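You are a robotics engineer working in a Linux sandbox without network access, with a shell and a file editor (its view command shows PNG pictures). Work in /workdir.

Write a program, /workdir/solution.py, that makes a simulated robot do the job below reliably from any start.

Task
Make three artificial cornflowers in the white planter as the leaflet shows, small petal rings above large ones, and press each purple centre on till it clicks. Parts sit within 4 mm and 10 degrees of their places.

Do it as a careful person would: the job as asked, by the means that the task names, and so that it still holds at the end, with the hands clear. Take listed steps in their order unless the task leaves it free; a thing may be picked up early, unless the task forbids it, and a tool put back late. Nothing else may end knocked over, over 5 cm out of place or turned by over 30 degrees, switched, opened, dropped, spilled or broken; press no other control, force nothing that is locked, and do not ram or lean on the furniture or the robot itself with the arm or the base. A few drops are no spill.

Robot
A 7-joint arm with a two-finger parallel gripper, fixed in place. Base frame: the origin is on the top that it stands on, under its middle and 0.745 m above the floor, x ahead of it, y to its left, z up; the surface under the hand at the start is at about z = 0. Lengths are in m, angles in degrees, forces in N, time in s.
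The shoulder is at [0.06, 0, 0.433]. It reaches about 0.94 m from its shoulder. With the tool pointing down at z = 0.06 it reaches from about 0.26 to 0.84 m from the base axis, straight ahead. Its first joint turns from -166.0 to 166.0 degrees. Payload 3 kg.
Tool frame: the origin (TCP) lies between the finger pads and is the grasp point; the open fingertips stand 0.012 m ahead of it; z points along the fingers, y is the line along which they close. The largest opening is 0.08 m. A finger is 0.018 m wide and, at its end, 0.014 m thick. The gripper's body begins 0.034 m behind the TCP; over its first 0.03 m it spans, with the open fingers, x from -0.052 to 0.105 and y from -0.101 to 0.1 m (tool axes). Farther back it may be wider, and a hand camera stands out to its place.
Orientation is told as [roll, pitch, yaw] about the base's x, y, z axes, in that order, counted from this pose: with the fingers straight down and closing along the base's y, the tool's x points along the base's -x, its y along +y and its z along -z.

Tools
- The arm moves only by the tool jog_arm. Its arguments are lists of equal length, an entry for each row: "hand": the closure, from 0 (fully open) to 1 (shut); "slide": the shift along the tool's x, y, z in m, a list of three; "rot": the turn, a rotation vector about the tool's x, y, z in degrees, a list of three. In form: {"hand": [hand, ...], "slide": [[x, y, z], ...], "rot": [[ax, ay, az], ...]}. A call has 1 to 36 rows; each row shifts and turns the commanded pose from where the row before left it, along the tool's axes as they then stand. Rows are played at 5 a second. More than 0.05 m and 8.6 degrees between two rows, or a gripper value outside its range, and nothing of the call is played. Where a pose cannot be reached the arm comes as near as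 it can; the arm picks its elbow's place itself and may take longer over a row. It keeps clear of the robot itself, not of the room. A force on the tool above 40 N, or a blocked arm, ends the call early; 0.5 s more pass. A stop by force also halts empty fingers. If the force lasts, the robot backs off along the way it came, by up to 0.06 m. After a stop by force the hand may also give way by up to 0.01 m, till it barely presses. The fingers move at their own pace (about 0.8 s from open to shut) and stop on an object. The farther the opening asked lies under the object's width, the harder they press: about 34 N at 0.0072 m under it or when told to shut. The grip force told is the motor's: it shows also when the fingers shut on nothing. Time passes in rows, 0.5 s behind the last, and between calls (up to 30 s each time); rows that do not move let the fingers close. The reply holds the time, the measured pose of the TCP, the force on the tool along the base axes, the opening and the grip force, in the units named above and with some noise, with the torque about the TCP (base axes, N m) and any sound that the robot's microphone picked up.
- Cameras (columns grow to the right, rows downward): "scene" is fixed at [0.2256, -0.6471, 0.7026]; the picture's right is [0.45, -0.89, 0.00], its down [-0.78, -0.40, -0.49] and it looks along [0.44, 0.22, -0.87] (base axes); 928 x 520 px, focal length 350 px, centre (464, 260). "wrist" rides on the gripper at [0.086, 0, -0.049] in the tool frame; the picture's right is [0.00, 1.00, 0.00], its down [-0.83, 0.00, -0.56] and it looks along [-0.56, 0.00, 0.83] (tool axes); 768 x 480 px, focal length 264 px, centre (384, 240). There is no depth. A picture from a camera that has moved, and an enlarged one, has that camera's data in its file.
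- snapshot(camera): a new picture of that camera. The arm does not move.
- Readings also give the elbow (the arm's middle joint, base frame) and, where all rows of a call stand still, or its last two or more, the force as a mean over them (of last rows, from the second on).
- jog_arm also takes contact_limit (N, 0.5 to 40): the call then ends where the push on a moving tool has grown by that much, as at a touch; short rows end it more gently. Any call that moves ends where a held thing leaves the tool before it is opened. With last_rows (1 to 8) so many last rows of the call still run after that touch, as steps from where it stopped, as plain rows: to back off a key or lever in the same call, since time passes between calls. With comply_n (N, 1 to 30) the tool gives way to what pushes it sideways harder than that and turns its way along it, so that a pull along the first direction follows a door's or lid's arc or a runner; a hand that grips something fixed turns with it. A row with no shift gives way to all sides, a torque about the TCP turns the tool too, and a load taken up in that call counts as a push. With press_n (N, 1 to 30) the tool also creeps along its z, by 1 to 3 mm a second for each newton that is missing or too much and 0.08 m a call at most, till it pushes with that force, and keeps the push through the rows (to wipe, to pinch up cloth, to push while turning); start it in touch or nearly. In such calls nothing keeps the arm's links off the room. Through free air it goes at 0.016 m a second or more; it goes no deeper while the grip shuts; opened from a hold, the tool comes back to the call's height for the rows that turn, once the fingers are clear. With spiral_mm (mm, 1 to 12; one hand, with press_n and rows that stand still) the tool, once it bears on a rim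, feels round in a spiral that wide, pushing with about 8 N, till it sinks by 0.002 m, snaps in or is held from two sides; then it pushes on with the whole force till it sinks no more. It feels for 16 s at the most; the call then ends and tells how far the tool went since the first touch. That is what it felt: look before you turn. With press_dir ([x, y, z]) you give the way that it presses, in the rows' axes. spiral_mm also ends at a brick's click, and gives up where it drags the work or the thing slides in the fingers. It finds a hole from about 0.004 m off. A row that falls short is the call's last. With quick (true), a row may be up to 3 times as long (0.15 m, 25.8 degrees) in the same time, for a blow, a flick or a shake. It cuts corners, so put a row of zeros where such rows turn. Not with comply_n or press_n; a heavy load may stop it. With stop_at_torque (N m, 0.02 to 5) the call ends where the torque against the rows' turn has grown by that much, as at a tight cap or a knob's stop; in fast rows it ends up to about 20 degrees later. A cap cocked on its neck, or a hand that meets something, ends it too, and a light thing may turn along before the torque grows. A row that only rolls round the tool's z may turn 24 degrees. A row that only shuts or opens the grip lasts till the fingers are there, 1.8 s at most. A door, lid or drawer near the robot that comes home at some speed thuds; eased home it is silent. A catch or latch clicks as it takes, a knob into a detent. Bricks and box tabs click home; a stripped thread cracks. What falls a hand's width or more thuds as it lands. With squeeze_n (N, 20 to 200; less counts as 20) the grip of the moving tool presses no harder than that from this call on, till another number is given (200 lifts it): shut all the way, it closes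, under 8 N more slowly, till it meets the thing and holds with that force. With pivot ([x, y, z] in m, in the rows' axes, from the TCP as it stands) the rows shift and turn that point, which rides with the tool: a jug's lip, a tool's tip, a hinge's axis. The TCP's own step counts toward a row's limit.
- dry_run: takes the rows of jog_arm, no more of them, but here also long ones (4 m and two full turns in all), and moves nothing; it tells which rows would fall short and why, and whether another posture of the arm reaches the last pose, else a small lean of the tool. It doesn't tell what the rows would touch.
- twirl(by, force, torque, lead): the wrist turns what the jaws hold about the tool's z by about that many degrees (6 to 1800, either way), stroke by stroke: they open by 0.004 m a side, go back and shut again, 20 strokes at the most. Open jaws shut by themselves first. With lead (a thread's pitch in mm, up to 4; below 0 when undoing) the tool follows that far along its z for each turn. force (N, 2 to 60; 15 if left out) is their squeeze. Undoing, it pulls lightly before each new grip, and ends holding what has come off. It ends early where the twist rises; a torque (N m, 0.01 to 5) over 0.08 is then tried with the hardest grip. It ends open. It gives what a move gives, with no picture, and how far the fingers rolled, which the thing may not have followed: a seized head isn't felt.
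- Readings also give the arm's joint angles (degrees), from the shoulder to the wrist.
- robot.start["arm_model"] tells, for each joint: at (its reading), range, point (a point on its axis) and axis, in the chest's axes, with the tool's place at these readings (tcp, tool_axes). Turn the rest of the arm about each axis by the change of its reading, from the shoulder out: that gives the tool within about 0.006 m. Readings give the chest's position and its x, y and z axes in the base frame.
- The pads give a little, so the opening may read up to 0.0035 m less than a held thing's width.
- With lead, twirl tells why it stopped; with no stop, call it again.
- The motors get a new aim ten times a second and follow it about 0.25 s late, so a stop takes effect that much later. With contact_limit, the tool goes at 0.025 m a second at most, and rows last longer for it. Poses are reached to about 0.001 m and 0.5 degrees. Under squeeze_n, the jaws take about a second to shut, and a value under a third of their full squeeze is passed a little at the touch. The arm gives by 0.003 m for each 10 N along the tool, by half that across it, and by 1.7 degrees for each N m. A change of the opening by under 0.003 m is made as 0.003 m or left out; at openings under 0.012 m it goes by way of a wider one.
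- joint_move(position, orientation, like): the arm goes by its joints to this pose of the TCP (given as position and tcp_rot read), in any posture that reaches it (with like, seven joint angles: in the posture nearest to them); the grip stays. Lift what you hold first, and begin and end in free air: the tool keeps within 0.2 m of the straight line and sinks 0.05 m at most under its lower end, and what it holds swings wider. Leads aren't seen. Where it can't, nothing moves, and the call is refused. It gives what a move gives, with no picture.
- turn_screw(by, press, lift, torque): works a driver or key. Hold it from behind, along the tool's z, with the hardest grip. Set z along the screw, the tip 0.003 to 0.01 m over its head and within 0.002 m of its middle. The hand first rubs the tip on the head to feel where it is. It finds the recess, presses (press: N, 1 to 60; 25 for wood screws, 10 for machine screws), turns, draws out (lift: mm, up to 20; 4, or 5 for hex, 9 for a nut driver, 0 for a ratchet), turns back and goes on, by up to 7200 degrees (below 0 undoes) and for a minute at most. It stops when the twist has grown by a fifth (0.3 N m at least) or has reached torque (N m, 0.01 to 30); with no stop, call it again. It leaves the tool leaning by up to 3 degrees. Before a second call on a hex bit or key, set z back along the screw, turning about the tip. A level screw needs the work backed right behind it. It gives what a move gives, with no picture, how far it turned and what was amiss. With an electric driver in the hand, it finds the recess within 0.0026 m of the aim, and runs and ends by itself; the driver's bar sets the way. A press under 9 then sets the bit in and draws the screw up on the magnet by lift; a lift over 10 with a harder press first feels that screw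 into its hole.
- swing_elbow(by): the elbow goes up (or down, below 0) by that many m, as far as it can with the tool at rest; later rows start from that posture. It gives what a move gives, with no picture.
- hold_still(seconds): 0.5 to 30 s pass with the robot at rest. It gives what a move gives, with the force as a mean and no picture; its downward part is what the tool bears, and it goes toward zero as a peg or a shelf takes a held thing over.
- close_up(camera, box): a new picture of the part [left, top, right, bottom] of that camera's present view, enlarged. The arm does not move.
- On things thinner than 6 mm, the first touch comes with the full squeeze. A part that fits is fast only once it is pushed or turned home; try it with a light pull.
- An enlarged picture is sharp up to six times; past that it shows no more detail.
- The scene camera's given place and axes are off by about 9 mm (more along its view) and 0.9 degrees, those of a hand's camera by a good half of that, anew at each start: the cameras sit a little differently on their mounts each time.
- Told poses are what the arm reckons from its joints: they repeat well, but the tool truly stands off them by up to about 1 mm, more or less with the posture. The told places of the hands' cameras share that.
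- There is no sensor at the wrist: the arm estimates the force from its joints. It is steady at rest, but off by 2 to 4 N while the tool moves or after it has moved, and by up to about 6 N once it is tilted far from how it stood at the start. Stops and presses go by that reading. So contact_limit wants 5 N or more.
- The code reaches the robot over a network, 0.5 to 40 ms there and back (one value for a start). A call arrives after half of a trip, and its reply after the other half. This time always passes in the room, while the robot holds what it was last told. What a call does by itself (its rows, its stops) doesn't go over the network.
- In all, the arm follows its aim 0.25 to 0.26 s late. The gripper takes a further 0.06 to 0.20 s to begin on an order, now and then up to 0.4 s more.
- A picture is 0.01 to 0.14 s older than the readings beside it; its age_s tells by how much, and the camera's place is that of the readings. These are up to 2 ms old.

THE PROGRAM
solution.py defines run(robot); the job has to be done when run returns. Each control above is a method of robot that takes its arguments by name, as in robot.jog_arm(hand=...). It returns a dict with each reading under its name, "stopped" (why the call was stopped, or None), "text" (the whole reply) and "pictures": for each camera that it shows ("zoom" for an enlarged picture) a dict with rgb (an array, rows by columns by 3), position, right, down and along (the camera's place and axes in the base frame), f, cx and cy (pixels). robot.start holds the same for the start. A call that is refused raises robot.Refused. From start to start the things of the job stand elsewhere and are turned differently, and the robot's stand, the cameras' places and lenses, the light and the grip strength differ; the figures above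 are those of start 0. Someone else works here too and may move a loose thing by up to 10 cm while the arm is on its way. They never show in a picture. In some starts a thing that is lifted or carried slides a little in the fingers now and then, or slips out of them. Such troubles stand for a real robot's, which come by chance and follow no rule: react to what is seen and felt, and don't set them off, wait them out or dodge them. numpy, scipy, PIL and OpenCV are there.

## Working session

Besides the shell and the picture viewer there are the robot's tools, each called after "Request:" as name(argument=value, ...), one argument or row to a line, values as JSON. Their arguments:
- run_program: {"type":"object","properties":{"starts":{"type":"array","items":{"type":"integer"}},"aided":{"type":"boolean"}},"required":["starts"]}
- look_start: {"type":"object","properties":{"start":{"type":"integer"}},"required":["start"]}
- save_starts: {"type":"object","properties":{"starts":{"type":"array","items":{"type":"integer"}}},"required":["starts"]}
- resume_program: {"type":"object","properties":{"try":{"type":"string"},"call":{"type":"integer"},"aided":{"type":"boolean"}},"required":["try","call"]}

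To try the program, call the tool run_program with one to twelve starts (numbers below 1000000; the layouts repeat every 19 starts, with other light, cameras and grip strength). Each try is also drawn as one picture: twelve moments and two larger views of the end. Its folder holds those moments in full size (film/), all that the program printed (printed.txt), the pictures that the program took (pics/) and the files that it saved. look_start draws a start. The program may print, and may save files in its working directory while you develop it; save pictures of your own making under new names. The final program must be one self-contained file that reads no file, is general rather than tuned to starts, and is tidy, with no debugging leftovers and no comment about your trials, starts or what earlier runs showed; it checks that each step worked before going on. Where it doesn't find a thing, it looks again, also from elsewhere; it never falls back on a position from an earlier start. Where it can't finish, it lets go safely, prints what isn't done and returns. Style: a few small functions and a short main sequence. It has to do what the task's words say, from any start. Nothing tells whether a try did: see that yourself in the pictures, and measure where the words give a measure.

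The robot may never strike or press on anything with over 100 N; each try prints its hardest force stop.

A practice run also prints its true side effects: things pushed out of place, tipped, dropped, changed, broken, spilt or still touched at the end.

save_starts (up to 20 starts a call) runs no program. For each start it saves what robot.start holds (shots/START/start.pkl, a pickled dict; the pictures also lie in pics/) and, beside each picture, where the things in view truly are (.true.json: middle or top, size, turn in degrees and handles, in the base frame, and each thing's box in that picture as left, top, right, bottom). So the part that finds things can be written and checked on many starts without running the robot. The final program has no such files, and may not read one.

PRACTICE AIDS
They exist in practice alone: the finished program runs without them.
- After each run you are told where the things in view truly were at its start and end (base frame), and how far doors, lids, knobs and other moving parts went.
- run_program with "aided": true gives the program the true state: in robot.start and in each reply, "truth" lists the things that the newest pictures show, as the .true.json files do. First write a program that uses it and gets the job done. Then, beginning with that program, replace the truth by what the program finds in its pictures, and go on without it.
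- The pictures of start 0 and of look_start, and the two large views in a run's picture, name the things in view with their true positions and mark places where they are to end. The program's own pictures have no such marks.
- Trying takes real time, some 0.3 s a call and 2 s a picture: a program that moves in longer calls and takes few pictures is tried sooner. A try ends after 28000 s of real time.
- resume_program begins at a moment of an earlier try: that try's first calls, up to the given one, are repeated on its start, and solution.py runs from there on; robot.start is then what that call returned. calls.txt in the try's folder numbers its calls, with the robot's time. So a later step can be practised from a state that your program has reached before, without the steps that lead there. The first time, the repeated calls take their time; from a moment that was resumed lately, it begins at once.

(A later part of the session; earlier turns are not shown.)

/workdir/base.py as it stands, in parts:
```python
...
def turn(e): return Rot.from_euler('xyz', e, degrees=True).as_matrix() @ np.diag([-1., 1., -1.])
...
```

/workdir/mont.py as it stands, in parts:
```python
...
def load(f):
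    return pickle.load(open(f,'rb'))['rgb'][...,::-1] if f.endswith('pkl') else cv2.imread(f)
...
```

Request:
run_program(
  starts=[20,21,22,23,24,25,26,27],
  aided=true,
)

```text
start 20: the program ran to its end; ended at 805 s after 709 calls; force stops 1, the hardest at 40 N; side effects: none; picture: runs/009_start20/film.png
truly, at the start (base frame, m): flower planter middle [0.415, -0.299, 0.029], turned -23.0 degrees; short flower stem middle [0.136, -0.261, 0.073], turned 0.0 degrees; leaf pair middle [0.08, -0.331, 0.024], turned 8.0 degrees; flower cup middle [0.062, -0.452, 0.033], turned 0.0 degrees; large blue petal ring middle [0.758, -0.247, 0.015], turned 1.0 degrees; small blue petal ring middle [0.623, -0.337, 0.016], turned 1.0 degrees; long flower stem middle [0.209, -0.263, 0.091], turned 0.0 degrees; leaf pair middle [0.192, -0.331, 0.024], turned -6.0 degrees; flower cup middle [0.137, -0.451, 0.033], turned 0.0 degrees; large yellow petal ring middle [0.648, -0.249, 0.015], turned 1.0 degrees; small yellow petal ring middle [0.775, -0.334, 0.016], turned 1.0 degrees; short flower stem middle [0.061, -0.262, 0.073], turned 0.0 degrees; leaf pair middle [0.137, -0.386, 0.024], turned 3.0 degrees; flower cup middle [0.212, -0.45, 0.033], turned 0.0 degrees; pink bud ring middle [0.7, -0.356, 0.02], turned 1.0 degrees; flower centre middle [0.626, -0.432, 0.017], turned 1.0 degrees
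truly, at the end (base frame, m): flower planter middle [0.415, -0.299, 0.029], turned -23.0 degrees; short flower stem middle [0.5, -0.335, 0.085], turned 14.0 degrees; leaf pair middle [0.33, -0.263, 0.096], turned 3.0 degrees; flower cup middle [0.33, -0.264, 0.162], turned 13.0 degrees; large blue petal ring middle [0.33, -0.264, 0.168], turned -118.0 degrees; small blue petal ring middle [0.33, -0.264, 0.178], turned -107.0 degrees; long flower stem middle [0.415, -0.299, 0.103], turned -38.0 degrees; leaf pair middle [0.5, -0.335, 0.096], turned 11.0 degrees; flower cup middle [0.415, -0.299, 0.197], turned 68.0 degrees; large yellow petal ring middle [0.416, -0.299, 0.203], turned -69.0 degrees; small yellow petal ring middle [0.416, -0.299, 0.213], turned -67.0 degrees; short flower stem middle [0.33, -0.263, 0.085], turned -53.0 degrees; leaf pair middle [0.415, -0.299, 0.118], turned -36.0 degrees; flower cup middle [0.501, -0.335, 0.162], turned 114.0 degrees; pink bud ring middle [0.502, -0.335, 0.173], turned -18.0 degrees; flower centre middle [0.33, -0.264, 0.188], turned -109.0 degrees
 -0.5] w=0.0 g=30.4 
   ! t=794.2 p=[0.4995, -0.3345, 0.2097] r=[-0.4, 0.2, 112.0] j=[-54, 22, 16, 127, -11, 32, -142] F=[0.2, -0.1, 1.0] w=0.0 g=30.2 ["stopped in row 7: the force on the tool changed by as much as was asked; the commanded pose now lies on the row's line, as far along as the tool got"]
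   touch 0.0003 of 0.012 [0.9, -1.1, 1.7]
press t=795.2 p=[0.4997, -0.3347, 0.2096] r=[0.2, -0.2, 112.0] j=[-54, 22, 16, 126, -11, 33, -142] F=[0.9, -1.1, 1.7] w=0.0 g=30.5 
   ! t=798.1 p=[0.5019, -0.3365, 0.2088] r=[-0.1, 0.5, 112.0] j=[-53, 22, 16, 126, -11, 32, -141] F=[0.5, 0.6, 0.7] w=0.0 g=30.1 ['heard: snap', "stopped in row 12: the force on the tool changed by as much as was asked; the commanded pose now lies on the row's line, as far along as the tool got"]
   touch 0.0008 of 0.012 [0.5, 0.7, 0.2]
press t=799.1 p=[0.5019, -0.3364, 0.2088] r=[-0.1, 0.5, 112.0] j=[-53, 22, 16, 126, -11, 32, -141] F=[0.5, 0.7, 0.2] w=0.0 g=30.6 
([0.33, -0.264, 0.188], -109.0, 0, [0.179, 0.196])

start 21: the program ran to its end; ended at 800 s after 714 calls; force stops 6, the hardest at 107 N; side effects: none; picture: runs/009_start21/film.png
truly, at the start (base frame, m): flower planter middle [0.413, -0.325, 0.029], turned -9.0 degrees; short flower stem middle [0.136, -0.235, 0.073], turned -2.0 degrees; leaf pair middle [0.078, -0.303, 0.024], turned 6.0 degrees; flower cup middle [0.054, -0.422, 0.033], turned -2.0 degrees; large blue petal ring middle [0.757, -0.252, 0.015], turned 3.0 degrees; small blue petal ring middle [0.625, -0.346, 0.016], turned 3.0 degrees; long flower stem middle [0.209, -0.24, 0.091], turned -2.0 degrees; leaf pair middle [0.19, -0.307, 0.024], turned -8.0 degrees; flower cup middle [0.129, -0.425, 0.033], turned -2.0 degrees; large yellow petal ring middle [0.648, -0.257, 0.015], turned 3.0 degrees; small yellow petal ring middle [0.777, -0.339, 0.016], turned 3.0 degrees; leaf pair middle [0.132, -0.36, 0.024], turned 1.0 degrees; flower cup middle [0.204, -0.428, 0.033], turned -2.0 degrees; pink bud ring middle [0.702, -0.363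, 0.02], turned 3.0 degrees; flower centre middle [0.63, -0.441, 0.017], turned 3.0 degrees; flower centre middle [0.705, -0.438, 0.017], turned 3.0 degrees
truly, at the end (base frame, m): flower planter middle [0.413, -0.325, 0.029], turned -9.0 degrees; short flower stem middle [0.594, -0.377, 0.038], turned -42.0 degrees; leaf pair middle [0.328, -0.28, 0.062], turned -35.0 degrees; flower cup middle [0.383, -0.309, 0.064], turned -109.0 degrees; large blue petal ring middle [0.323, -0.312, 0.063], turned -74.0 degrees; small blue petal ring middle [0.629, -0.35, 0.016], turned 3.0 degrees; long flower stem middle [0.413, -0.324, 0.103], turned -29.0 degrees; leaf pair middle [0.505, -0.353, 0.069], turned 26.0 degrees; flower cup middle [0.415, -0.322, 0.197], turned 79.0 degrees; large yellow petal ring middle [0.416, -0.322, 0.203], turned -54.0 degrees; small yellow petal ring middle [0.416, -0.321, 0.212], turned -51.0 degrees; short flower stem middle [0.399, -0.303, 0.059], turned -46.0 degrees; leaf pair middle [0.413, -0.323, 0.118], turned -24.0 degrees; flower cup middle [0.565, -0.525, 0.009], turned -148.0 degrees; pink bud ring middle [0.507, -0.373, 0.071], turned -9.0 degrees; flower centre middle [0.329, -0.338, 0.062], turned 75.0 degrees
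0133 g=18.1 
([0.329, -0.338, 0.062], 75.0, 88, [0.051, 0.072])
   ! t=768.1 p=[0.5049, -0.372, 0.2327] r=[0.3, 32.1, 126.5] j=[-9, 26, -38, 134, -52, -10, -113] F=[-0.7, 1.3, 3.3] w=0.0254 g=0.1 ['heard: thud']
([0.329, -0.338, 0.062], 75.0, 88, [0.051, 0.072])
   touch 0.0121 of 0.012 [-0.5, 0.4, 2.0]
press t=780.7 p=[0.5072, -0.3754, 0.2373] r=[-0.3, -0.2, 126.2] j=[-50, 22, 10, 120, -5, 38, -163] F=[-0.5, 0.4, 2.0] w=0.0 g=0.8 
   touch 0.011 of 0.012 [-1.4, 0.9, 2.2]
press t=784.9 p=[0.5075, -0.3755, 0.2263] r=[0.2, -0.1, 126.2] j=[-49, 24, 9, 120, -6, 37, -162] F=[-1.4, 0.9, 2.2] w=0.0 g=1.3 
   touch 0.012 of 0.012 [0.2, -0.4, 1.6]
press t=789.1 p=[0.5078, -0.3752, 0.2143] r=[-0.3, 0.2, 125.7] j=[-49, 25, 9, 120, -6, 35, -162] F=[0.2, -0.4, 1.6] w=0.0 g=1.5 
   touch 0.0114 of 0.012 [-1.3, -1.0, 2.6]
press t=793.2 p=[0.5076, -0.3753, 0.2029] r=[0.0, 0.2, 126.1] j=[-49, 26, 9, 120, -7, 34, -161] F=[-1.3, -1.0, 2.6] w=0.0 g=1.0 
([0.329, -0.338, 0.062], 75.0, 88, [0.051, 0.072])

start 22: the program ran to its end; ended at 802 s after 715 calls; force stops 0; side effects: none; picture: runs/009_start22/film.png
truly, at the start (base frame, m): flower planter middle [0.43, -0.326, 0.029], turned 3.0 degrees; short flower stem middle [0.142, -0.252, 0.073], turned 3.0 degrees; leaf pair middle [0.09, -0.325, 0.024], turned 11.0 degrees; flower cup middle [0.078, -0.446, 0.033], turned 3.0 degrees; large blue petal ring middle [0.766, -0.252, 0.015], turned 0.0 degrees; small blue petal ring middle [0.629, -0.34, 0.016], turned 0.0 degrees; long flower stem middle [0.215, -0.25, 0.091], turned 3.0 degrees; leaf pair middle [0.202, -0.318, 0.024], turned -3.0 degrees; flower cup middle [0.153, -0.441, 0.033], turned 3.0 degrees; large yellow petal ring middle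 [0.656, -0.252, 0.015], turned 0.0 degrees; small yellow petal ring middle [0.781, -0.34, 0.016], turned 0.0 degrees; short flower stem middle [0.067, -0.256, 0.073], turned 3.0 degrees; leaf pair middle [0.149, -0.376, 0.024], turned 6.0 degrees; flower cup middle [0.228, -0.437, 0.033], turned 3.0 degrees; pink bud ring middle [0.705, -0.36, 0.02], turned 0.0 degrees; flower centre middle [0.63, -0.435, 0.017], turned 0.0 degrees
truly, at the end (base frame, m): flower planter middle [0.43, -0.326, 0.029], turned 3.0 degrees; short flower stem middle [0.521, -0.321, 0.085], turned 43.0 degrees; leaf pair middle [0.337, -0.331, 0.096], turned 29.0 degrees; flower cup middle [0.338, -0.331, 0.162], turned 61.0 degrees; large blue petal ring middle [0.338, -0.331, 0.168], turned -93.0 degrees; small blue petal ring middle [0.338, -0.331, 0.178], turned -82.0 degrees; long flower stem middle [0.43, -0.326, 0.103], turned -12.0 degrees; leaf pair middle [0.521, -0.321, 0.096], turned 39.0 degrees; flower cup middle [0.43, -0.325, 0.197], turned 103.0 degrees; large yellow petal ring middle [0.43, -0.326, 0.203], turned -43.0 degrees; small yellow petal ring middle [0.43, -0.325, 0.213], turned -41.0 degrees; short flower stem middle [0.338, -0.331, 0.085], turned -29.0 degrees; leaf pair middle [0.43, -0.325, 0.118], turned -11.0 degrees; flower cup middle [0.522, -0.321, 0.162], turned 146.0 degrees; pink bud ring middle [0.523, -0.321, 0.173], turned 7.0 degrees; flower centre middle [0.338, -0.331, 0.188], turned -84.0 degrees
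7] w=0.0 g=18.9 
   ! t=789.6 p=[0.5231, -0.323, 0.2097] r=[0.0, 0.4, 138.0] j=[-60, 25, 24, 124, -18, 34, -160] F=[-0.5, -0.4, 3.5] w=0.0 g=19.4 ["stopped in row 11: the force on the tool changed by as much as was asked; the commanded pose now lies on the row's line, as far along as the tool got"]
   touch 0.0001 of 0.012 [-0.3, -1.2, 4.4]
press t=790.6 p=[0.5219, -0.3216, 0.2096] r=[-0.2, -0.2, 138.0] j=[-60, 25, 25, 124, -18, 35, -161] F=[-0.3, -1.2, 4.4] w=0.0 g=19.8 
   ! t=794.0 p=[0.5232, -0.3225, 0.2083] r=[0.2, 0.7, 137.9] j=[-60, 25, 24, 124, -19, 34, -160] F=[1.0, -1.4, 5.0] w=0.0 g=19.6 ['heard: snap', "stopped in row 13: the force on the tool changed by as much as was asked; the commanded pose now lies on the row's line, as far along as the tool got"]
   touch 0.0012 of 0.012 [1.0, -1.8, 4.7]
press t=795.0 p=[0.5224, -0.3214, 0.2084] r=[0.0, 0.1, 137.8] j=[-60, 25, 24, 124, -18, 34, -160] F=[1.0, -1.8, 4.7] w=0.0 g=19.1 
([0.338, -0.331, 0.188], -84.0, 0, [0.179, 0.196])

start 23: the program ran to its end; ended at 830 s after 717 calls; force stops 0; side effects: none; picture: runs/009_start23/film.png
truly, at the start (base frame, m): flower planter middle [0.418, -0.303, 0.029], turned 7.0 degrees; short flower stem middle [0.13, -0.257, 0.073], turned 2.0 degrees; leaf pair middle [0.077, -0.329, 0.024], turned 10.0 degrees; flower cup middle [0.063, -0.45, 0.033], turned 2.0 degrees; large blue petal ring middle [0.763, -0.242, 0.015], turned 4.0 degrees; small blue petal ring middle [0.631, -0.339, 0.016], turned 4.0 degrees; long flower stem middle [0.203, -0.256, 0.091], turned 2.0 degrees; leaf pair middle [0.189, -0.325, 0.024], turned -4.0 degrees; flower cup middle [0.138, -0.447, 0.033], turned 2.0 degrees; large yellow petal ring middle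 [0.653, -0.249, 0.015], turned 4.0 degrees; small yellow petal ring middle [0.783, -0.329, 0.016], turned 4.0 degrees; short flower stem middle [0.055, -0.26, 0.073], turned 2.0 degrees; leaf pair middle [0.135, -0.382, 0.024], turned 5.0 degrees; flower cup middle [0.213, -0.444, 0.033], turned 2.0 degrees; pink bud ring middle [0.709, -0.354, 0.02], turned 4.0 degrees; flower centre middle [0.638, -0.433, 0.017], turned 4.0 degrees
truly, at the end (base frame, m): flower planter middle [0.431, -0.247, 0.029], turned 7.0 degrees; short flower stem middle [0.453, -0.29, 0.005], turned 92.0 degrees; leaf pair middle [0.402, -0.354, 0.01], turned 102.0 degrees; flower cup middle [0.394, -0.312, 0.009], turned -104.0 degrees; large blue petal ring middle [0.333, -0.328, 0.009], turned -25.0 degrees; small blue petal ring middle [0.348, -0.334, 0.014], turned -63.0 degrees; long flower stem middle [0.431, -0.406, 0.006], turned 13.0 degrees; leaf pair middle [0.549, -0.394, 0.007], turned -49.0 degrees; flower cup middle [0.488, -0.365, 0.009], turned -104.0 degrees; large yellow petal ring middle [0.433, -0.337, 0.009], turned -112.0 degrees; small yellow petal ring middle [0.42, -0.31, 0.02], turned 33.0 degrees; short flower stem middle [0.389, -0.339, 0.005], turned 133.0 degrees; leaf pair middle [0.429, -0.3, 0.016], turned 1.0 degrees; flower cup middle [0.501, -0.3, 0.01], turned 49.0 degrees; pink bud ring middle [0.52, -0.332, 0.012], turned -170.0 degrees; flower centre middle [0.355, -0.324, 0.013], turned -87.0 degrees
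4 g=19.0 
([0.355, -0.324, 0.013], -87.0, 8, [0.004, 0.023])
   ! t=797.9 p=[0.5307, -0.3293, 0.1939] r=[0.3, 31.8, 142.0] j=[-16, 30, -25, 136, -32, -19, -142] F=[-1.9, -0.8, 0.4] w=0.0254 g=0.1 ['heard: thud']
([0.355, -0.324, 0.013], -87.0, 8, [0.004, 0.023])
   touch 0.0112 of 0.012 [0.1, 0.1, 1.4]
press t=810.5 p=[0.5335, -0.3312, 0.201] r=[0.0, -0.2, 141.8] j=[-60, 28, 24, 121, -19, 35, -164] F=[0.1, 0.1, 1.4] w=0.0 g=2.1 
   touch 0.0117 of 0.012 [-0.1, -0.1, 1.4]
press t=814.7 p=[0.5334, -0.3311, 0.1893] r=[0.0, 0.3, 141.8] j=[-59, 29, 24, 121, -21, 34, -163] F=[-0.1, -0.1, 1.4] w=0.0 g=1.9 
   touch 0.0115 of 0.012 [-0.9, 0.9, 1.1]
press t=818.8 p=[0.5332, -0.331, 0.1778] r=[0.0, -0.1, 142.2] j=[-59, 31, 23, 120, -21, 33, -163] F=[-0.9, 0.9, 1.1] w=0.0 g=1.9 
   touch 0.012 of 0.012 [0.2, 0.7, 0.8]
press t=823.0 p=[0.5333, -0.3314, 0.1658] r=[0.0, 0.0, 141.7] j=[-58, 32, 22, 120, -22, 32, -162] F=[0.2, 0.7, 0.8] w=0.0 g=2.6 
([0.355, -0.324, 0.013], -87.0, 8, [0.004, 0.023])

start 24: the program ran to its end; ended at 785 s after 706 calls; force stops 0; side effects: none; picture: runs/009_start24/film.png
truly, at the start (base frame, m): flower planter middle [0.418, -0.302, 0.029], turned 2.0 degrees; short flower stem middle [0.14, -0.226, 0.073], turned -5.0 degrees; leaf pair middle [0.079, -0.291, 0.024], turned 3.0 degrees; flower cup middle [0.05, -0.409, 0.033], turned -5.0 degrees; large blue petal ring middle [0.765, -0.248, 0.015], turned -2.0 degrees; small blue petal ring middle [0.625, -0.331, 0.016], turned -2.0 degrees; long flower stem middle [0.213, -0.234, 0.091], turned -5.0 degrees; leaf pair middle [0.19, -0.3, 0.024], turned -11.0 degrees; flower cup middle [0.125, -0.415, 0.033], turned -5.0 degrees; large yellow petal ring middle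 [0.655, -0.244, 0.015], turned -2.0 degrees; small yellow petal ring middle [0.777, -0.337, 0.016], turned -2.0 degrees; short flower stem middle [0.066, -0.22, 0.073], turned -5.0 degrees; leaf pair middle [0.13, -0.351, 0.024], turned -2.0 degrees; flower cup middle [0.2, -0.421, 0.033], turned -5.0 degrees; pink bud ring middle [0.701, -0.354, 0.02], turned -2.0 degrees; flower centre middle [0.623, -0.426, 0.017], turned -2.0 degrees
truly, at the end (base frame, m): flower planter middle [0.418, -0.302, 0.029], turned 2.0 degrees; short flower stem middle [0.51, -0.298, 0.085], turned 32.0 degrees; leaf pair middle [0.412, -0.243, 0.007], turned 6.0 degrees; flower cup middle [0.174, -0.113, 0.009], turned 26.0 degrees; large blue petal ring middle [0.36, -0.286, 0.06], turned -76.0 degrees; small blue petal ring middle [0.334, -0.317, 0.063], turned -114.0 degrees; long flower stem middle [0.418, -0.302, 0.103], turned -28.0 degrees; leaf pair middle [0.51, -0.298, 0.096], turned 38.0 degrees; flower cup middle [0.418, -0.302, 0.197], turned 79.0 degrees; large yellow petal ring middle [0.416, -0.38, 0.007], turned 175.0 degrees; small yellow petal ring middle [0.384, -0.318, 0.063], turned 61.0 degrees; short flower stem middle [0.373, -0.202, 0.005], turned 114.0 degrees; leaf pair middle [0.418, -0.302, 0.118], turned -18.0 degrees; flower cup middle [0.51, -0.298, 0.162], turned 131.0 degrees; pink bud ring middle [0.511, -0.299, 0.173], turned 4.0 degrees; flower centre middle [0.351, -0.33, 0.062], turned 59.0 degrees
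62], 59.0, 111, [0.051, 0.072])
   ! t=774.1 p=[0.5102, -0.2998, 0.2099] r=[0.4, -0.3, 137.1] j=[-41, 20, 7, 129, -5, 32, -167] F=[0.2, 1.8, 2.5] w=0.0 g=26.3 ["stopped in row 13: the force on the tool changed by as much as was asked; the commanded pose now lies on the row's line, as far along as the tool got"]
   touch 0.0062 of 0.012 [0.2, 1.8, 2.3]
press t=775.1 p=[0.5102, -0.2998, 0.2099] r=[0.4, -0.3, 137.1] j=[-41, 20, 7, 129, -5, 32, -167] F=[0.2, 1.8, 2.3] w=0.0 g=26.2 
   ! t=777.3 p=[0.5094, -0.3001, 0.2089] r=[-0.2, 0.0, 137.0] j=[-42, 20, 8, 129, -5, 31, -168] F=[1.0, 1.2, 0.6] w=0.0 g=26.4 ['heard: snap', "stopped in row 8: the force on the tool changed by as much as was asked; the commanded pose now lies on the row's line, as far along as the tool got"]
   touch 0.0008 of 0.012 [1.0, 1.1, 0.5]
press t=778.3 p=[0.5096, -0.3001, 0.2091] r=[-0.2, 0.0, 137.0] j=[-42, 20, 8, 129, -5, 31, -168] F=[1.0, 1.1, 0.5] w=0.0 g=26.3 
([0.351, -0.33, 0.062], 59.0, 111, [0.051, 0.072])

start 25: the program ran to its end; ended at 777 s after 703 calls; force stops 0; side effects: none; picture: runs/009_start25/film.png
truly, at the start (base frame, m): flower planter middle [0.417, -0.308, 0.029], turned 19.0 degrees; short flower stem middle [0.135, -0.23, 0.073], turned 0.0 degrees; leaf pair middle [0.079, -0.299, 0.024], turned 8.0 degrees; flower cup middle [0.059, -0.419, 0.033], turned 0.0 degrees; large blue petal ring middle [0.763, -0.249, 0.015], turned -1.0 degrees; small blue petal ring middle [0.625, -0.336, 0.016], turned -1.0 degrees; long flower stem middle [0.208, -0.233, 0.091], turned 0.0 degrees; leaf pair middle [0.191, -0.3, 0.024], turned -6.0 degrees; flower cup middle [0.134, -0.42, 0.033], turned 0.0 degrees; large yellow petal ring middle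 [0.653, -0.248, 0.015], turned -1.0 degrees; small yellow petal ring middle [0.777, -0.337, 0.016], turned -1.0 degrees; short flower stem middle [0.06, -0.229, 0.073], turned 0.0 degrees; leaf pair middle [0.134, -0.355, 0.024], turned 3.0 degrees; flower cup middle [0.209, -0.42, 0.033], turned 0.0 degrees; pink bud ring middle [0.701, -0.357, 0.02], turned -1.0 degrees; flower centre middle [0.625, -0.431, 0.017], turned -1.0 degrees
truly, at the end (base frame, m): flower planter middle [0.417, -0.308, 0.029], turned 19.0 degrees; short flower stem middle [0.504, -0.277, 0.085], turned 54.0 degrees; leaf pair middle [0.329, -0.337, 0.096], turned 44.0 degrees; flower cup middle [0.33, -0.338, 0.162], turned 50.0 degrees; large blue petal ring middle [0.33, -0.338, 0.168], turned -69.0 degrees; small blue petal ring middle [0.329, -0.338, 0.178], turned -66.0 degrees; long flower stem middle [0.417, -0.307, 0.103], turned 2.0 degrees; leaf pair middle [0.504, -0.277, 0.096], turned 54.0 degrees; flower cup middle [0.417, -0.308, 0.197], turned 124.0 degrees; large yellow petal ring middle [0.417, -0.308, 0.203], turned -28.0 degrees; small yellow petal ring middle [0.416, -0.308, 0.213], turned -27.0 degrees; short flower stem middle [0.33, -0.338, 0.085], turned -12.0 degrees; leaf pair middle [0.417, -0.307, 0.118], turned 5.0 degrees; flower cup middle [0.504, -0.277, 0.162], turned 153.0 degrees; pink bud ring middle [0.504, -0.278, 0.173], turned 22.0 degrees; flower centre middle [0.33, -0.338, 0.188], turned -68.0 degrees
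8], -68.0, 0, [0.179, 0.196])
   touch 0.0098 of 0.01 [-0.4, 0.8, 0.7]
on t=755.3 p=[0.5016, -0.2773, 0.2004] r=[0.0, 31.9, 154.2] j=[-39, 22, 3, 148, -12, -22, -178] F=[-0.4, 0.8, 0.7] w=0.0132 g=18.1 
([0.33, -0.338, 0.188], -68.0, 0, [0.179, 0.196])
([0.33, -0.338, 0.188], -68.0, 0, [0.179, 0.196])
   touch 0.0078 of 0.012 [-2.0, 0.2, 5.7]
press t=767.0 p=[0.5062, -0.28, 0.2096] r=[0.0, 0.4, 154.5] j=[-60, 20, 27, 132, -18, 31, -174] F=[-2.0, 0.2, 5.7] w=0.0008 g=0.1 
   ! t=769.1 p=[0.5065, -0.2804, 0.209] r=[0.1, -0.1, 154.1] j=[-60, 20, 27, 132, -18, 31, -174] F=[0.2, 0.9, 0.8] w=0.0008 g=0.0 ['heard: snap', "stopped in row 8: the force on the tool changed by as much as was asked; the commanded pose now lies on the row's line, as far along as the tool got"]
   touch 0.0006 of 0.012 [-0.1, 0.3, 0.8]
press t=770.1 p=[0.5054, -0.2795, 0.209] r=[0.1, -0.1, 154.1] j=[-60, 20, 27, 132, -18, 31, -174] F=[-0.1, 0.3, 0.8] w=0.0008 g=0.1 
([0.33, -0.338, 0.188], -68.0, 0, [0.179, 0.196])

start 26: the program ran to its end; ended at 780 s after 713 calls; force stops 0; side effects: none; picture: runs/009_start26/film.png
truly, at the start (base frame, m): flower planter middle [0.432, -0.325, 0.029], turned -1.0 degrees; short flower stem middle [0.149, -0.218, 0.073], turned 1.0 degrees; leaf pair middle [0.094, -0.289, 0.024], turned 9.0 degrees; flower cup middle [0.076, -0.409, 0.033], turned 1.0 degrees; large blue petal ring middle [0.766, -0.252, 0.015], turned 0.0 degrees; small blue petal ring middle [0.629, -0.34, 0.016], turned 0.0 degrees; long flower stem middle [0.222, -0.22, 0.091], turned 1.0 degrees; leaf pair middle [0.206, -0.288, 0.024], turned -5.0 degrees; flower cup middle [0.151, -0.408, 0.033], turned 1.0 degrees; large yellow petal ring middle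 [0.656, -0.252, 0.015], turned 0.0 degrees; small yellow petal ring middle [0.781, -0.34, 0.016], turned 0.0 degrees; short flower stem middle [0.074, -0.219, 0.073], turned 1.0 degrees; leaf pair middle [0.151, -0.343, 0.024], turned 4.0 degrees; flower cup middle [0.226, -0.407, 0.033], turned 1.0 degrees; pink bud ring middle [0.705, -0.36, 0.02], turned 0.0 degrees; flower centre middle [0.63, -0.435, 0.017], turned 0.0 degrees
truly, at the end (base frame, m): flower planter middle [0.432, -0.325, 0.029], turned -1.0 degrees; short flower stem middle [0.524, -0.326, 0.085], turned 32.0 degrees; leaf pair middle [0.34, -0.323, 0.096], turned 24.0 degrees; flower cup middle [0.34, -0.322, 0.162], turned 45.0 degrees; large blue petal ring middle [0.34, -0.323, 0.168], turned -96.0 degrees; small blue petal ring middle [0.341, -0.323, 0.178], turned -86.0 degrees; long flower stem middle [0.432, -0.325, 0.103], turned -24.0 degrees; leaf pair middle [0.524, -0.325, 0.096], turned 33.0 degrees; flower cup middle [0.433, -0.325, 0.197], turned 94.0 degrees; large yellow petal ring middle [0.433, -0.325, 0.203], turned -49.0 degrees; small yellow petal ring middle [0.433, -0.325, 0.213], turned -47.0 degrees; short flower stem middle [0.34, -0.323, 0.085], turned -31.0 degrees; leaf pair middle [0.432, -0.325, 0.118], turned -16.0 degrees; flower cup middle [0.525, -0.323, 0.162], turned 136.0 degrees; pink bud ring middle [0.526, -0.322, 0.173], turned 3.0 degrees; flower centre middle [0.34, -0.322, 0.188], turned -90.0 degrees
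 1.6, 3.5] w=0.0 g=14.0 
   ! t=768.7 p=[0.5251, -0.3266, 0.2099] r=[0.2, 0.0, 133.7] j=[-58, 25, 22, 123, -17, 35, -157] F=[-0.7, 1.6, 3.5] w=0.0 g=14.1 ["stopped in row 7: the force on the tool changed by as much as was asked; the commanded pose now lies on the row's line, as far along as the tool got"]
   touch 0.0002 of 0.012 [-0.8, 1.4, 3.3]
press t=769.7 p=[0.5251, -0.3266, 0.2099] r=[0.2, 0.0, 133.7] j=[-58, 25, 22, 123, -17, 35, -157] F=[-0.8, 1.4, 3.3] w=0.0 g=14.5 
   ! t=772.6 p=[0.5254, -0.3265, 0.2088] r=[0.2, 0.4, 133.7] j=[-58, 25, 22, 123, -17, 34, -157] F=[0.5, -0.5, 5.0] w=0.0 g=13.9 ['heard: snap', "stopped in row 12: the force on the tool changed by as much as was asked; the commanded pose now lies on the row's line, as far along as the tool got"]
   touch 0.0012 of 0.012 [0.4, 0.6, 5.1]
press t=773.6 p=[0.5246, -0.326, 0.2087] r=[-0.2, 0.1, 133.7] j=[-58, 25, 23, 123, -16, 34, -158] F=[0.4, 0.6, 5.1] w=0.0 g=14.1 
([0.34, -0.322, 0.188], -90.0, 0, [0.179, 0.196])

start 27: the program ran to its end; ended at 800 s after 709 calls; force stops 0; side effects: none; picture: runs/009_start27/film.png
truly, at the start (base frame, m): flower planter middle [0.408, -0.329, 0.029], turned 3.0 degrees; short flower stem middle [0.135, -0.245, 0.073], turned 0.0 degrees; leaf pair middle [0.079, -0.315, 0.024], turned 8.0 degrees; flower cup middle [0.06, -0.435, 0.033], turned 0.0 degrees; large blue petal ring middle [0.75, -0.233, 0.015], turned -1.0 degrees; small blue petal ring middle [0.613, -0.319, 0.016], turned -1.0 degrees; long flower stem middle [0.208, -0.247, 0.091], turned 0.0 degrees; leaf pair middle [0.191, -0.315, 0.024], turned -6.0 degrees; flower cup middle [0.135, -0.435, 0.033], turned 0.0 degrees; large yellow petal ring middle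 [0.64, -0.232, 0.015], turned -1.0 degrees; small yellow petal ring middle [0.765, -0.321, 0.016], turned -1.0 degrees; short flower stem middle [0.06, -0.245, 0.073], turned 0.0 degrees; leaf pair middle [0.135, -0.37, 0.024], turned 3.0 degrees; flower cup middle [0.21, -0.435, 0.033], turned 0.0 degrees; pink bud ring middle [0.689, -0.341, 0.02], turned -1.0 degrees; flower centre middle [0.612, -0.414, 0.017], turned -1.0 degrees
truly, at the end (base frame, m): flower planter middle [0.408, -0.329, 0.029], turned 3.0 degrees; short flower stem middle [0.5, -0.324, 0.085], turned 40.0 degrees; leaf pair middle [0.317, -0.334, 0.096], turned 26.0 degrees; flower cup middle [0.058, -0.439, 0.018], turned 101.0 degrees; large blue petal ring middle [0.301, -0.362, 0.062], turned -100.0 degrees; small blue petal ring middle [0.288, -0.331, 0.063], turned 164.0 degrees; long flower stem middle [0.408, -0.329, 0.103], turned -12.0 degrees; leaf pair middle [0.5, -0.325, 0.096], turned 38.0 degrees; flower cup middle [0.406, -0.328, 0.197], turned 99.0 degrees; large yellow petal ring middle [0.406, -0.329, 0.203], turned -43.0 degrees; small yellow petal ring middle [0.405, -0.327, 0.212], turned -42.0 degrees; short flower stem middle [0.316, -0.334, 0.085], turned -29.0 degrees; leaf pair middle [0.408, -0.329, 0.118], turned -12.0 degrees; flower cup middle [0.5, -0.324, 0.162], turned 137.0 degrees; pink bud ring middle [0.5, -0.324, 0.173], turned 5.0 degrees; flower centre middle [0.302, -0.344, 0.063], turned 127.0 degrees
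.0006 g=0.0 
   ! t=788.3 p=[0.5004, -0.3245, 0.2099] r=[0.0, 0.2, 138.1] j=[-54, 21, 17, 128, -12, 32, -166] F=[-0.8, 1.3, 2.6] w=0.0006 g=0.0 ["stopped in row 7: the force on the tool changed by as much as was asked; the commanded pose now lies on the row's line, as far along as the tool got"]
   touch 0.0001 of 0.012 [-0.8, 1.3, 2.5]
press t=789.3 p=[0.5003, -0.3244, 0.2099] r=[0.0, 0.2, 138.1] j=[-54, 21, 17, 128, -12, 32, -166] F=[-0.8, 1.3, 2.5] w=0.0006 g=0.1 
   ! t=792.2 p=[0.5005, -0.3246, 0.2086] r=[0.2, 0.2, 138.1] j=[-54, 22, 17, 128, -12, 32, -166] F=[-1.3, 1.2, 3.2] w=0.0006 g=0.0 ['heard: snap', "stopped in row 12: the force on the tool changed by as much as was asked; the commanded pose now lies on the row's line, as far along as the tool got"]
   touch 0.0014 of 0.012 [-1.4, 1.5, 3.5]
press t=793.2 p=[0.4999, -0.3246, 0.2085] r=[0.2, 0.2, 138.1] j=[-54, 21, 17, 128, -12, 32, -166] F=[-1.4, 1.5, 3.5] w=0.0006 g=0.1 
([0.302, -0.344, 0.063], 127.0, 82, [0.052, 0.074])
```

```bash
cd /workdir; cat > pr.sh <<'E'
sed -e 's/ j=\[[^]]*\]//' -e 's/the force on the tool changed by as much as was asked.*/F/' -e 's/np.float64//g' runs/$1/printed.txt | cut -c1-${2:-200}
E
bash pr.sh 009_start21 260 | head -42; echo; bash pr.sh 009_start20 260 | grep -n -B3 -A3 'above\|blocked' | head -30
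```

```text
cal 16 [-4.45 -3.32  0.05] [ 0.41 -0.08  0.2 ] 0.14 [ 0.3216 -0.3098  0.0541  0.4127 -0.3241  0.0544  0.5038 -0.3383  0.0544]
stem rod [ 0.206  -0.2417  0.1723] off [-0.003  -0.0017 -0.0007] axis [-0.033 -0.026  0.999] miss 0.12 [(0.23, (5.3)), (0.27, (5.2))]
grip t=42.7 p=[0.2067, -0.241, 0.1563] r=[-0.4, -35.3, 112.0] F=[1.1, -1.0, 0.0] w=0.0053 g=19.0 
pre t=42.7 p=[0.2067, -0.241, 0.1563] r=[-0.4, -35.3, 112.0] F=[1.1, -1.0, 0.0] w=0.0053 g=19.0 
lift t=44.3 p=[0.2059, -0.2421, 0.1907] r=[0.3, -35.0, 111.6] F=[1.7, 0.6, -1.2] w=0.0053 g=19.0 
([0.412, -0.325, 0.144], -31.0, 1, [0.062, 0.227])
   ! t=60.1 p=[0.4129, -0.3242, 0.1681] r=[-0.1, -34.9, 81.5] F=[2.1, -0.7, 1.1] w=0.0053 g=19.5 ["stopped in row 31: F
   touch 0.0421 of 0.05 [2.1, -1.0, 0.8]
in t=61.1 p=[0.4128, -0.3242, 0.1681] r=[-0.1, -34.9, 81.5] F=[2.1, -1.0, 0.8] w=0.0053 g=19.7 
([0.412, -0.325, 0.103], -29.0, 0, [0.02, 0.185])
stem rod [ 0.1331 -0.2353  0.1373] off [-0.0029 -0.0003 -0.0007] axis [-0.025  0.049  0.998] miss 0.04 [(0.24, (5.6)), (0.29, (5.3))]
grip t=80.4 p=[0.1338, -0.2362, 0.121] r=[0.3, -35.0, 97.7] F=[0.6, 0.4, 0.0] w=0.0053 g=19.1 
pre t=80.4 p=[0.1338, -0.2362, 0.121] r=[0.3, -35.0, 97.7] F=[0.6, 0.4, 0.0] w=0.0053 g=19.1 
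lift t=81.9 p=[0.1324, -0.2342, 0.1561] r=[-0.2, -35.2, 98.1] F=[2.7, -1.0, -2.6] w=0.0053 g=19.3 
([0.499, -0.334, 0.126], 24.0, 1, [0.061, 0.191])
   ! t=94.0 p=[0.4997, -0.3333, 0.1681] r=[0.4, -35.0, 125.5] F=[1.1, 1.0, 0.9] w=0.0053 g=18.9 ["stopped in row 7: F
   touch 0.0061 of 0.05 [0.9, 0.9, 1.0]
in t=95.0 p=[0.4998, -0.3333, 0.1681] r=[0.4, -35.0, 125.5] F=[0.9, 0.9, 1.0] w=0.0053 g=18.9 
([0.413, -0.325, 0.103], -29.0, 0, [0.02, 0.185])
stem rod [ 0.0581 -0.2337  0.1374] off [-0.0029 -0.0017 -0.0006] axis [-0.016 -0.046  0.999] miss 0.06 [(0.3, (4.5)), (0.29, (5.4))]
grip t=114.9 p=[0.0583, -0.2329, 0.121] r=[-0.3, -35.0, 80.6] F=[2.3, -0.3, 0.6] w=0.0053 g=19.5 
pre t=114.9 p=[0.0583, -0.2329, 0.121] r=[-0.3, -35.0, 80.6] F=[2.3, -0.3, 0.6] w=0.0053 g=19.5 
lift t=116.4 p=[0.057, -0.2348, 0.1563] r=[0.1, -34.9, 80.0] F=[3.4, -0.6, -1.5] w=0.0053 g=19.2 
([0.317, -0.313, 0.125], -45.0, 0, [0.06, 0.19])
   ! t=128.3 p=[0.3179, -0.3124, 0.1678] r=[0.3, -34.7, 36.0] F=[1.7, -0.2, 2.2] w=0.0053 g=19.1 ["stopped in row 6: F
   touch 0.0048 of 0.05 [1.5, -0.2, 2.0]
in t=129.3 p=[0.318, -0.3124, 0.1678] r=[0.3, -34.8, 36.0] F=[1.5, -0.2, 2.0] w=0.0053 g=18.6 
([0.396, -0.302, 0.059], -45.0, 88, [0.049, 0.069])
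leaf disc [ 0.0754 -0.3032  0.022 ] [-0.0026 -0.0002  0.    ] 0.00636 0.8666666666666667 0.18
grip t=153.2 p=[0.0754, -0.3034, 0.0274] r=[-0.2, -0.3, 5.9] F=[-0.7, 1.7, 2.8] w=0.0118 g=19.2 
tip_leaf rod [ 0.3315 -0.3088  0.1849] off [0.0099 0.0011 0.0011] axis [-0.     0.011  1.   ] miss 3.77 [(0.0, (4.8)), (0.02, (5.0))]
([0.331, -0.309, 0.205], 16.0, 0, [0.189, 0.221])
   touch 0.0444 of 0.044 [0.5, 0.0, 2.7]
on t=176.6 p=[0.3316, -0.3096, 0.1642] r=[0.2, -0.2, 16.1] F=[0.5, 0.0, 2.7] w=0.0118 g=19.2 
([0.331, -0.31, 0.161], 16.0, 0, [0.145, 0.177])
([0.339, -0.286, 0.062], -22.0, 81, [0.048, 0.076])
leaf disc [ 0.13   -0.3597  0.022 ] [-0.002   0.0003  0.    ] 0.00636 0.8777777777777778 0.17
grip t=198.4 p=[0.1305, -0.36, 0.0277] r=[0.1, -0.3, 0.9] F=[2.0, 1.8, 2.2] w=0.0118 g=19.4 
tip_leaf rod [ 0.4125 -0.3239  0.1845] off [-0.0001  0.0002  0.0004] axis [0.    0.001 1.   ] miss 0.07 [(0.2, (5.2)), (0.27, (5.2))]
([0.412, -0.324, 0.204], -24.0, 1, [0.188, 0.22])
   touch 0.0451 of 0.044 [-1.0, 0.5, 3.3]
on t=223.1 p=[0.4124, -0.3246, 0.1631] r=[0.0, 0.1, -23.7] F=[-1.0, 0.5, 3.3] w=0.0118 g=19.2 
```

```bash
cd /workdir; cat > hold.py <<'E'
import sys,glob,pickle,numpy as np
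from base import turn
for d in sys.argv[1:]:
    print(d); prev=None
    for f in sorted(glob.glob('runs/'+d+'/*.pkl')):
        c=pickle.load(open(f,'rb')); tag=f.split('/')[-1][:-4]
        pl=[t for t in c['truth'] or [] if 'planter' in t['name']]
        if pl and (prev is None or np.abs(np.array(pl[0]['centre'])-prev).max()>.002): prev=np.array(pl[0]['centre']); print('  planter',tag,prev,pl[0]['yaw'])
        if not any(w in tag for w in('held','over')): continue
        word=tag.split('_')[-1]; T=[t for t in c['truth'] or [] if word in t['name']]
        if not T: print('  ',tag,'none',c['w']); continue
        t=min(T,key=lambda t:np.linalg.norm(t['centre']-c['p'])); h=turn(c['e']).T@(t['centre']-c['p'])*1000
        if 'held' in tag: h0=h; t0=t; w0=c['w']
        elif np.abs(h-h0).max()>1.6 or t['tilt']>1: print('  ',tag,t['name'],h0.round(1),h.round(1),t0['tilt'],t['tilt'],w0,c['w'],t['centre'])
E
python3 hold.py 009_start2{0,1,2,3,4,5,6,7}
```

```text
009_start20
  planter 001_survey [ 0.415 -0.299  0.029] -23.0
   113_over_centre flower centre [-325.6  137.4 -254.2] [-10.7  91.8  55.6] 0 0 0.0133 0.0133 [0.33, -0.264, 0.188]
   121_over_centre flower centre [-288.4  173.2 -368. ] [-116.7  132.4  -47.8] 0 0 0.0135 0.0135 [0.33, -0.264, 0.188]
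009_start21
  planter 001_survey [ 0.413 -0.325  0.029] -9.0
   091_over_ring large yellow petal ring [ 0.4  3.  29.4] [-60.7 -52.5  51.4] 0 0 0.0502 0.0003 [0.414, -0.325, 0.203]
   121_over_centre flower centre [-191.7  156.2 -353. ] [-206.6  122.3   82.9] 4 88 0.0133 0.0133 [0.329, -0.338, 0.062]
009_start22
  planter 001_survey [ 0.43  -0.326  0.029] 3.0
   113_over_centre flower centre [-282.3  181.8 -240.1] [-12.   92.9  56.6] 0 0 0.0134 0.0134 [0.338, -0.331, 0.188]
   121_over_centre flower centre [-251.7  214.5 -346.5] [-119.1  131.1  -49.3] 0 0 0.0132 0.0132 [0.338, -0.331, 0.188]
009_start23
  planter 001_survey [ 0.418 -0.303  0.029] 7.0
  planter 007_cal [ 0.431 -0.247  0.029] 7.0
   012_over_stem long flower stem [36.   0.1 54.6] [35.5  0.5 55.1] 2 2 0.0053 0.0053 [0.418, -0.304, 0.143]
   113_over_centre flower centre [-322.6  170.1  -71.9] [-71.   88.5 200.3] 8 8 0.0134 0.0134 [0.355, -0.324, 0.013]
   121_over_centre flower centre [-338.   209.4 -193.5] [-222.9  102.9   85.9] 8 8 0.0134 0.0134 [0.355, -0.324, 0.013]
009_start24
  planter 001_survey [ 0.418 -0.302  0.029] 2.0
   084_over_ring pink bud ring [-0.5 -0.4 15.9] [-0.6  0.2 14.3] 0 1 0.0396 0.0396 [0.509, -0.299, 0.204]
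   113_over_centre flower centre [-298.7  163.6 -115.3] [-23.7  63.7 183.3] 111 111 0.0133 0.0133 [0.351, -0.33, 0.062]
   121_over_centre flower centre [-304.7  197.  -232.3] [-155.5  130.8   77. ] 111 111 0.0133 0.0133 [0.351, -0.33, 0.062]
009_start25
  planter 001_survey [ 0.417 -0.308  0.029] 19.0
   012_over_stem long flower stem [34.1 -1.2 55.3] [33.9  0.1 55.8] 1 2 0.0051 0.0051 [0.418, -0.308, 0.142]
   028_over_leaf leaf pair [-0.9 -0.   4. ] [-1.4 -0.1  6.9] 0 0 0.0119 0.0116 [0.332, -0.339, 0.167]
   056_over_cup flower cup [ 0.4  0.5 11.7] [-1.2 -0.1 30.1] 0 1 0.0051 0.0041 [0.418, -0.308, 0.197]
   063_over_cup flower cup [ 0.4  0.7 11.9] [-1.2 -1.  21.4] 0 0 0.0051 0.0043 [0.504, -0.278, 0.169]
   070_over_ring large blue petal ring [-0.4 -1.9 10.7] [-3.4 -1.1 10.5] 0 3 0.0548 0.0548 [0.332, -0.335, 0.198]
   098_over_ring small yellow petal ring [-4.8 -1.3 11. ] [-4.1  0.1 12.6] 0 5 0.0367 0.0367 [0.417, -0.308, 0.233]
   113_over_centre flower centre [-276.2  190.  -242.1] [-16.1  91.9  55. ] 0 0 0.0132 0.0132 [0.33, -0.337, 0.188]
   121_over_centre flower centre [-249.9  223.7 -343.6] [-119.9  129.3  -48.5] 0 0 0.0132 0.0132 [0.33, -0.338, 0.188]
009_start26
  planter 001_survey [ 0.432 -0.325  0.029] -1.0
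   012_over_stem long flower stem [35.1 -0.3 54.8] [35.1  0.1 55.3] 1 2 0.0053 0.0053 [0.433, -0.324, 0.143]
   022_over_stem short flower stem [25.9 -0.6 41.2] [36.6  1.1 54.4] 2 1 0.0053 0.0046 [0.339, -0.324, 0.109]
   042_over_leaf leaf pair [ 1.7 -0.1  3.8] [2.7 0.6 9.1] 0 0 0.012 0.0115 [0.522, -0.327, 0.164]
   113_over_centre flower centre [-285.7  174.3 -243.3] [-13.   93.1  55.1] 0 0 0.0134 0.0132 [0.34, -0.323, 0.188]
   121_over_centre flower centre [-257.4  207.6 -349. ] [-118.9  130.2  -50.4] 0 0 0.0132 0.0132 [0.34, -0.322, 0.188]
009_start27
  planter 001_survey [ 0.408 -0.329  0.029] 3.0
   012_over_stem long flower stem [37.  -0.5 55.4] [37.3 -0.7 56.1] 2 2 0.0053 0.0053 [0.408, -0.331, 0.143]
   028_over_leaf leaf pair [-0.4  0.2  3.6] [-0.3  0.3  6.4] 0 0 0.0118 0.0115 [0.316, -0.334, 0.167]
   035_over_leaf leaf pair [-0.3  0.3  3.5] [-0.1 -0.2  5.4] 0 0 0.0118 0.0115 [0.407, -0.328, 0.203]
   042_over_leaf leaf pair [-0.8  0.4  3.8] [-0.2  0.4  7.5] 0 0 0.0118 0.0115 [0.498, -0.323, 0.166]
   049_over_cup flower cup [-1.4  0.4 11.3] [149.4  13.1 156.7] 0 0 0.005 0.0 [0.207, -0.437, 0.033]
   098_over_ring small yellow petal ring [-3.4  0.2 11.5] [-4.5  0.4 11. ] 0 5 0.0369 0.0366 [0.407, -0.328, 0.235]
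   113_over_centre flower centre [-310.7  208.3 -118.3] [-37.4 106.7 178.3] 81 81 0.0133 0.0133 [0.302, -0.343, 0.063]
   121_over_centre flower centre [-312.1  241.8 -244.2] [-189.   146.7   54.2] 82 82 0.0133 0.0133 [0.302, -0.343, 0.063]
```

```bash
cd /workdir; for s in 20 21; do echo == $s; bash pr.sh 009_start$s 420 | grep -n '!' | grep -v 'row [0-9]*: F' | cut -c1-420| head -14; done; echo == 24;  bash pr.sh 009_start24 200 | sed -n 17,30p; bash pr.sh 009_start24 200 | grep -n -A7 '^ring disc' | sed -n 9,18p; echo == 27;  bash pr.sh 009_start27 200 | grep -A6 '^cup disc' | head -7; for s in 20 22 25 26 27; do bash pr.sh 009_start$s | grep -c thud; done
```

```text
== 20
54:   ! t=307.0 p=[0.0585, -0.4535, 0.0445] r=[-0.1, -0.2, 0.0] F=[0.8, -1.6, 0.0] w=0.0049 g=44.4 ['stopped in row 1: the force on the tool passed its limit at 40 N (the readings are from after the stop); the commanded pose is now the measured one']
== 21
52:   ! t=268.7 p=[0.5052, -0.3545, 0.17] r=[0.3, 0.3, 26.1] F=[-0.9, 0.6, -0.1] w=0.0298 g=0.0 ['heard: thud']
61:   ! t=313.9 p=[0.343, -0.3066, 0.187] r=[-0.1, -0.1, 36.4] F=[0.0, -0.5, 3.1] w=0.0301 g=0.1 ['heard: thud']
79:   ! t=405.5 p=[0.5054, -0.3627, 0.2003] r=[-0.2, -0.1, 125.9] F=[0.7, -0.4, 4.2] w=0.0301 g=0.0 ['heard: thud, thud']
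88:   ! t=448.1 p=[0.3374, -0.3146, 0.2063] r=[0.2, 0.1, 36.1] F=[0.4, 1.5, 1.9] w=0.0679 g=0.0 ['heard: thud']
105:   ! t=527.0 p=[0.5076, -0.3754, 0.2225] r=[-0.3, 0.0, 126.1] F=[-0.9, 1.3, 0.3] w=0.0536 g=0.1 ['heard: thud']
108:   ! t=538.3 p=[0.6262, -0.3446, 0.0571] r=[-0.1, -0.5, 128.6] F=[0.5, 0.2, 1.1] w=0.0564 g=0.1 ['stopped in row 2: the force on the tool passed its limit at 107 N (the readings are from after the stop); the commanded pose is now the measured one']
109:   ! t=541.1 p=[0.6282, -0.3462, 0.0557] r=[1.4, 0.2, 128.2] F=[-1.2, 0.5, 1.7] w=0.0564 g=0.0 ['stopped in row 2: the force on the tool passed its limit at 46 N (the readings are from after the stop); the commanded pose is now the measured one']
110:   ! t=542.0 p=[0.6309, -0.3465, 0.0503] r=[0.4, 1.0, 128.4] F=[-0.2, 0.2, -0.7] w=0.0564 g=0.1 ['stopped in row 2: the force on the tool passed its limit at 58 N (the readings are from after the stop); the commanded pose is now the measured one']
111:   ! t=543.1 p=[0.6319, -0.3474, 0.049] r=[2.1, 0.9, 127.8] F=[-0.4, 1.0, 1.4] w=0.0564 g=0.0 ['stopped in row 2: the force on the tool passed its limit at 43 N (the readings are from after the stop); the commanded pose is now the measured one']
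112:   ! t=544.0 p=[0.6319, -0.3467, 0.0481] r=[1.6, 0.9, 127.8] F=[-1.1, 0.4, 0.4] w=0.0564 g=0.0 ['stopped in row 2: the force on the tool passed its limit at 40 N (the readings are from after the stop); the commanded pose is now the measured one']
113:   ! t=545.8 p=[0.6313, -0.3471, 0.0454] r=[1.9, 1.1, 128.5] F=[1.1, 1.5, -0.5] w=0.0502 g=0.0 ['stopped in row 1: the force on the tool passed its limit at 60 N (the readings are from after the stop); the commanded pose is now the measured one']
136:   ! t=649.3 p=[0.3378, -0.3147, 0.2265] r=[-0.2, -0.1, 35.7] F=[-0.9, -1.8, 0.7] w=0.0254 g=0.1 ['heard: thud']
172:   ! t=768.1 p=[0.5049, -0.372, 0.2327] r=[0.3, 32.1, 126.5] F=[-0.7, 1.3, 3.3] w=0.0254 g=0.1 ['heard: thud']
== 24
   touch 0.0401 of 0.05 [3.5, 1.3, 0.2]
in t=97.7 p=[0.5103, -0.3, 0.1335] r=[-0.4, -34.9, 137.6] F=[3.5, 1.3, 0.2] w=0.005 g=20.0 
([0.51, -0.298, 0.085], 32.0, 0, [0.02, 0.15])
stem rod [ 0.0605 -0.2252  0.1372] off [-0.0055 -0.0052 -0.0008] axis [0.053 0.07  0.996] miss 0.0 [(0.24, (5.6)), (0.24, (5.5))]
grip t=114.8 p=[0.0596, -0.2261, 0.121] r=[0.1, -35.1, 81.4] F=[-0.1, -0.4, 0.2] w=0.0047 g=20.4 
pre t=114.8 p=[0.0596, -0.2261, 0.121] r=[0.1, -35.1, 81.4] F=[-0.1, -0.4, 0.2] w=0.0047 g=20.4 
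lift t=116.4 p=[0.0619, -0.2233, 0.1563] r=[-0.4, -34.9, 81.7] F=[0.2, 0.3, 0.2] w=0.0047 g=20.2 
([0.333, -0.298, 0.124], -35.0, 1, [0.059, 0.189])
   ! t=128.1 p=[0.3314, -0.2999, 0.1682] r=[-0.2, -34.8, 47.7] F=[0.5, 0.9, 0.4] w=0.0047 g=20.8 ["stopped in row 6: F
   touch 0.0043 of 0.05 [0.5, 1.1, 0.1]
in t=129.2 p=[0.3315, -0.2999, 0.1682] r=[-0.2, -34.8, 47.7] F=[0.5, 1.1, 0.1] w=0.0047 g=20.3 
   ! t=131.4 p=[0.3313, -0.3, 0.1685] r=[0.0, -35.3, 47.1] F=[0.4, 1.8, -0.3] w=0.0295 g=0.1 ['heard: thud']
([0.418, -0.302, 0.103], -25.0, 0, [0.02, 0.185])
leaf disc [ 0.0728 -0.2956  0.022 ] [-0.0062 -0.0046  0.    ] 0.00643 0.8888888888888888 0.17
88:ring disc [ 0.654  -0.2459  0.017 ] [-0.001  -0.0019  0.    ] 0.00629 0.9222222222222223 0.09
89-grip t=464.3 p=[0.6543, -0.2456, 0.0257] r=[-0.1, -0.2, 137.5] F=[1.4, 0.9, -0.5] w=0.0551 g=17.6 
90-tip_ring rod [ 0.4132 -0.3044  0.2224] off [-0.0044 -0.0006 -0.0014] axis [-0.025 -0.003  1.   ] miss 0.14 [(0.2, (4.9)), (0.24, (5.0))]
91-([0.414, -0.305, 0.234], -47.0, 0, [0.227, 0.241])
92-   touch 0.0291 of 0.028 [0.9, 1.3, 0.0]
93-on t=483.5 p=[0.4137, -0.3048, 0.216] r=[0.1, 0.0, 92.1] F=[0.9, 1.3, 0.0] w=0.0551 g=18.2 
94-([0.414, -0.305, 0.205], -47.0, 0, [0.198, 0.213])
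95-([0.415, -0.303, 0.203], -47.0, 1, [0.195, 0.211])
96:ring disc [ 0.6998 -0.3557  0.026 ] [-0.0012 -0.0017  0.    ] 0.00636 0.9666666666666667 0.11
97-grip t=505.1 p=[0.7001, -0.3557, 0.0359] r=[-0.1, -0.3, 131.1] F=[0.8, 2.0, 0.9] w=0.0396 g=17.9 
== 27
cup disc [ 0.0558 -0.4387  0.021 ] [-0.0042 -0.0037  0.    ] 0.01079 1.0 0.16
grip t=309.9 p=[0.0556, -0.4393, 0.0443] r=[-0.2, 0.1, -0.5] F=[-2.2, 1.0, 3.8] w=0.005 g=23.0 
   ! t=314.7 p=[0.0895, -0.4357, 0.3101] r=[-0.1, -2.1, 8.2] F=[-1.2, 0.3, 0.6] w=0.0 g=0.1 ['heard: thud', 'stopped: the held thing left the tool; the commanded pose is now the measured one']
tip_cup rod [ 0.3162 -0.3343  0.1498] off [ 0.0007  0.     -0.0001] axis [ 0.    -0.003  1.   ] miss 0.15 [(0.3, (5.3)), (0.27, (5.4))]
([0.207, -0.437, 0.033], 1.0, 0, [0.008, 0.059])
   ! t=327.2 p=[0.3169, -0.3358, 0.1623] r=[0.0, -0.1, 47.9] F=[-1.3, 0.9, 1.7] w=0.0 g=0.0 ["stopped in row 21: F
   touch 0.0277 of 0.034 [-1.3, 0.8, 1.5]
0
0
0
0
2
```

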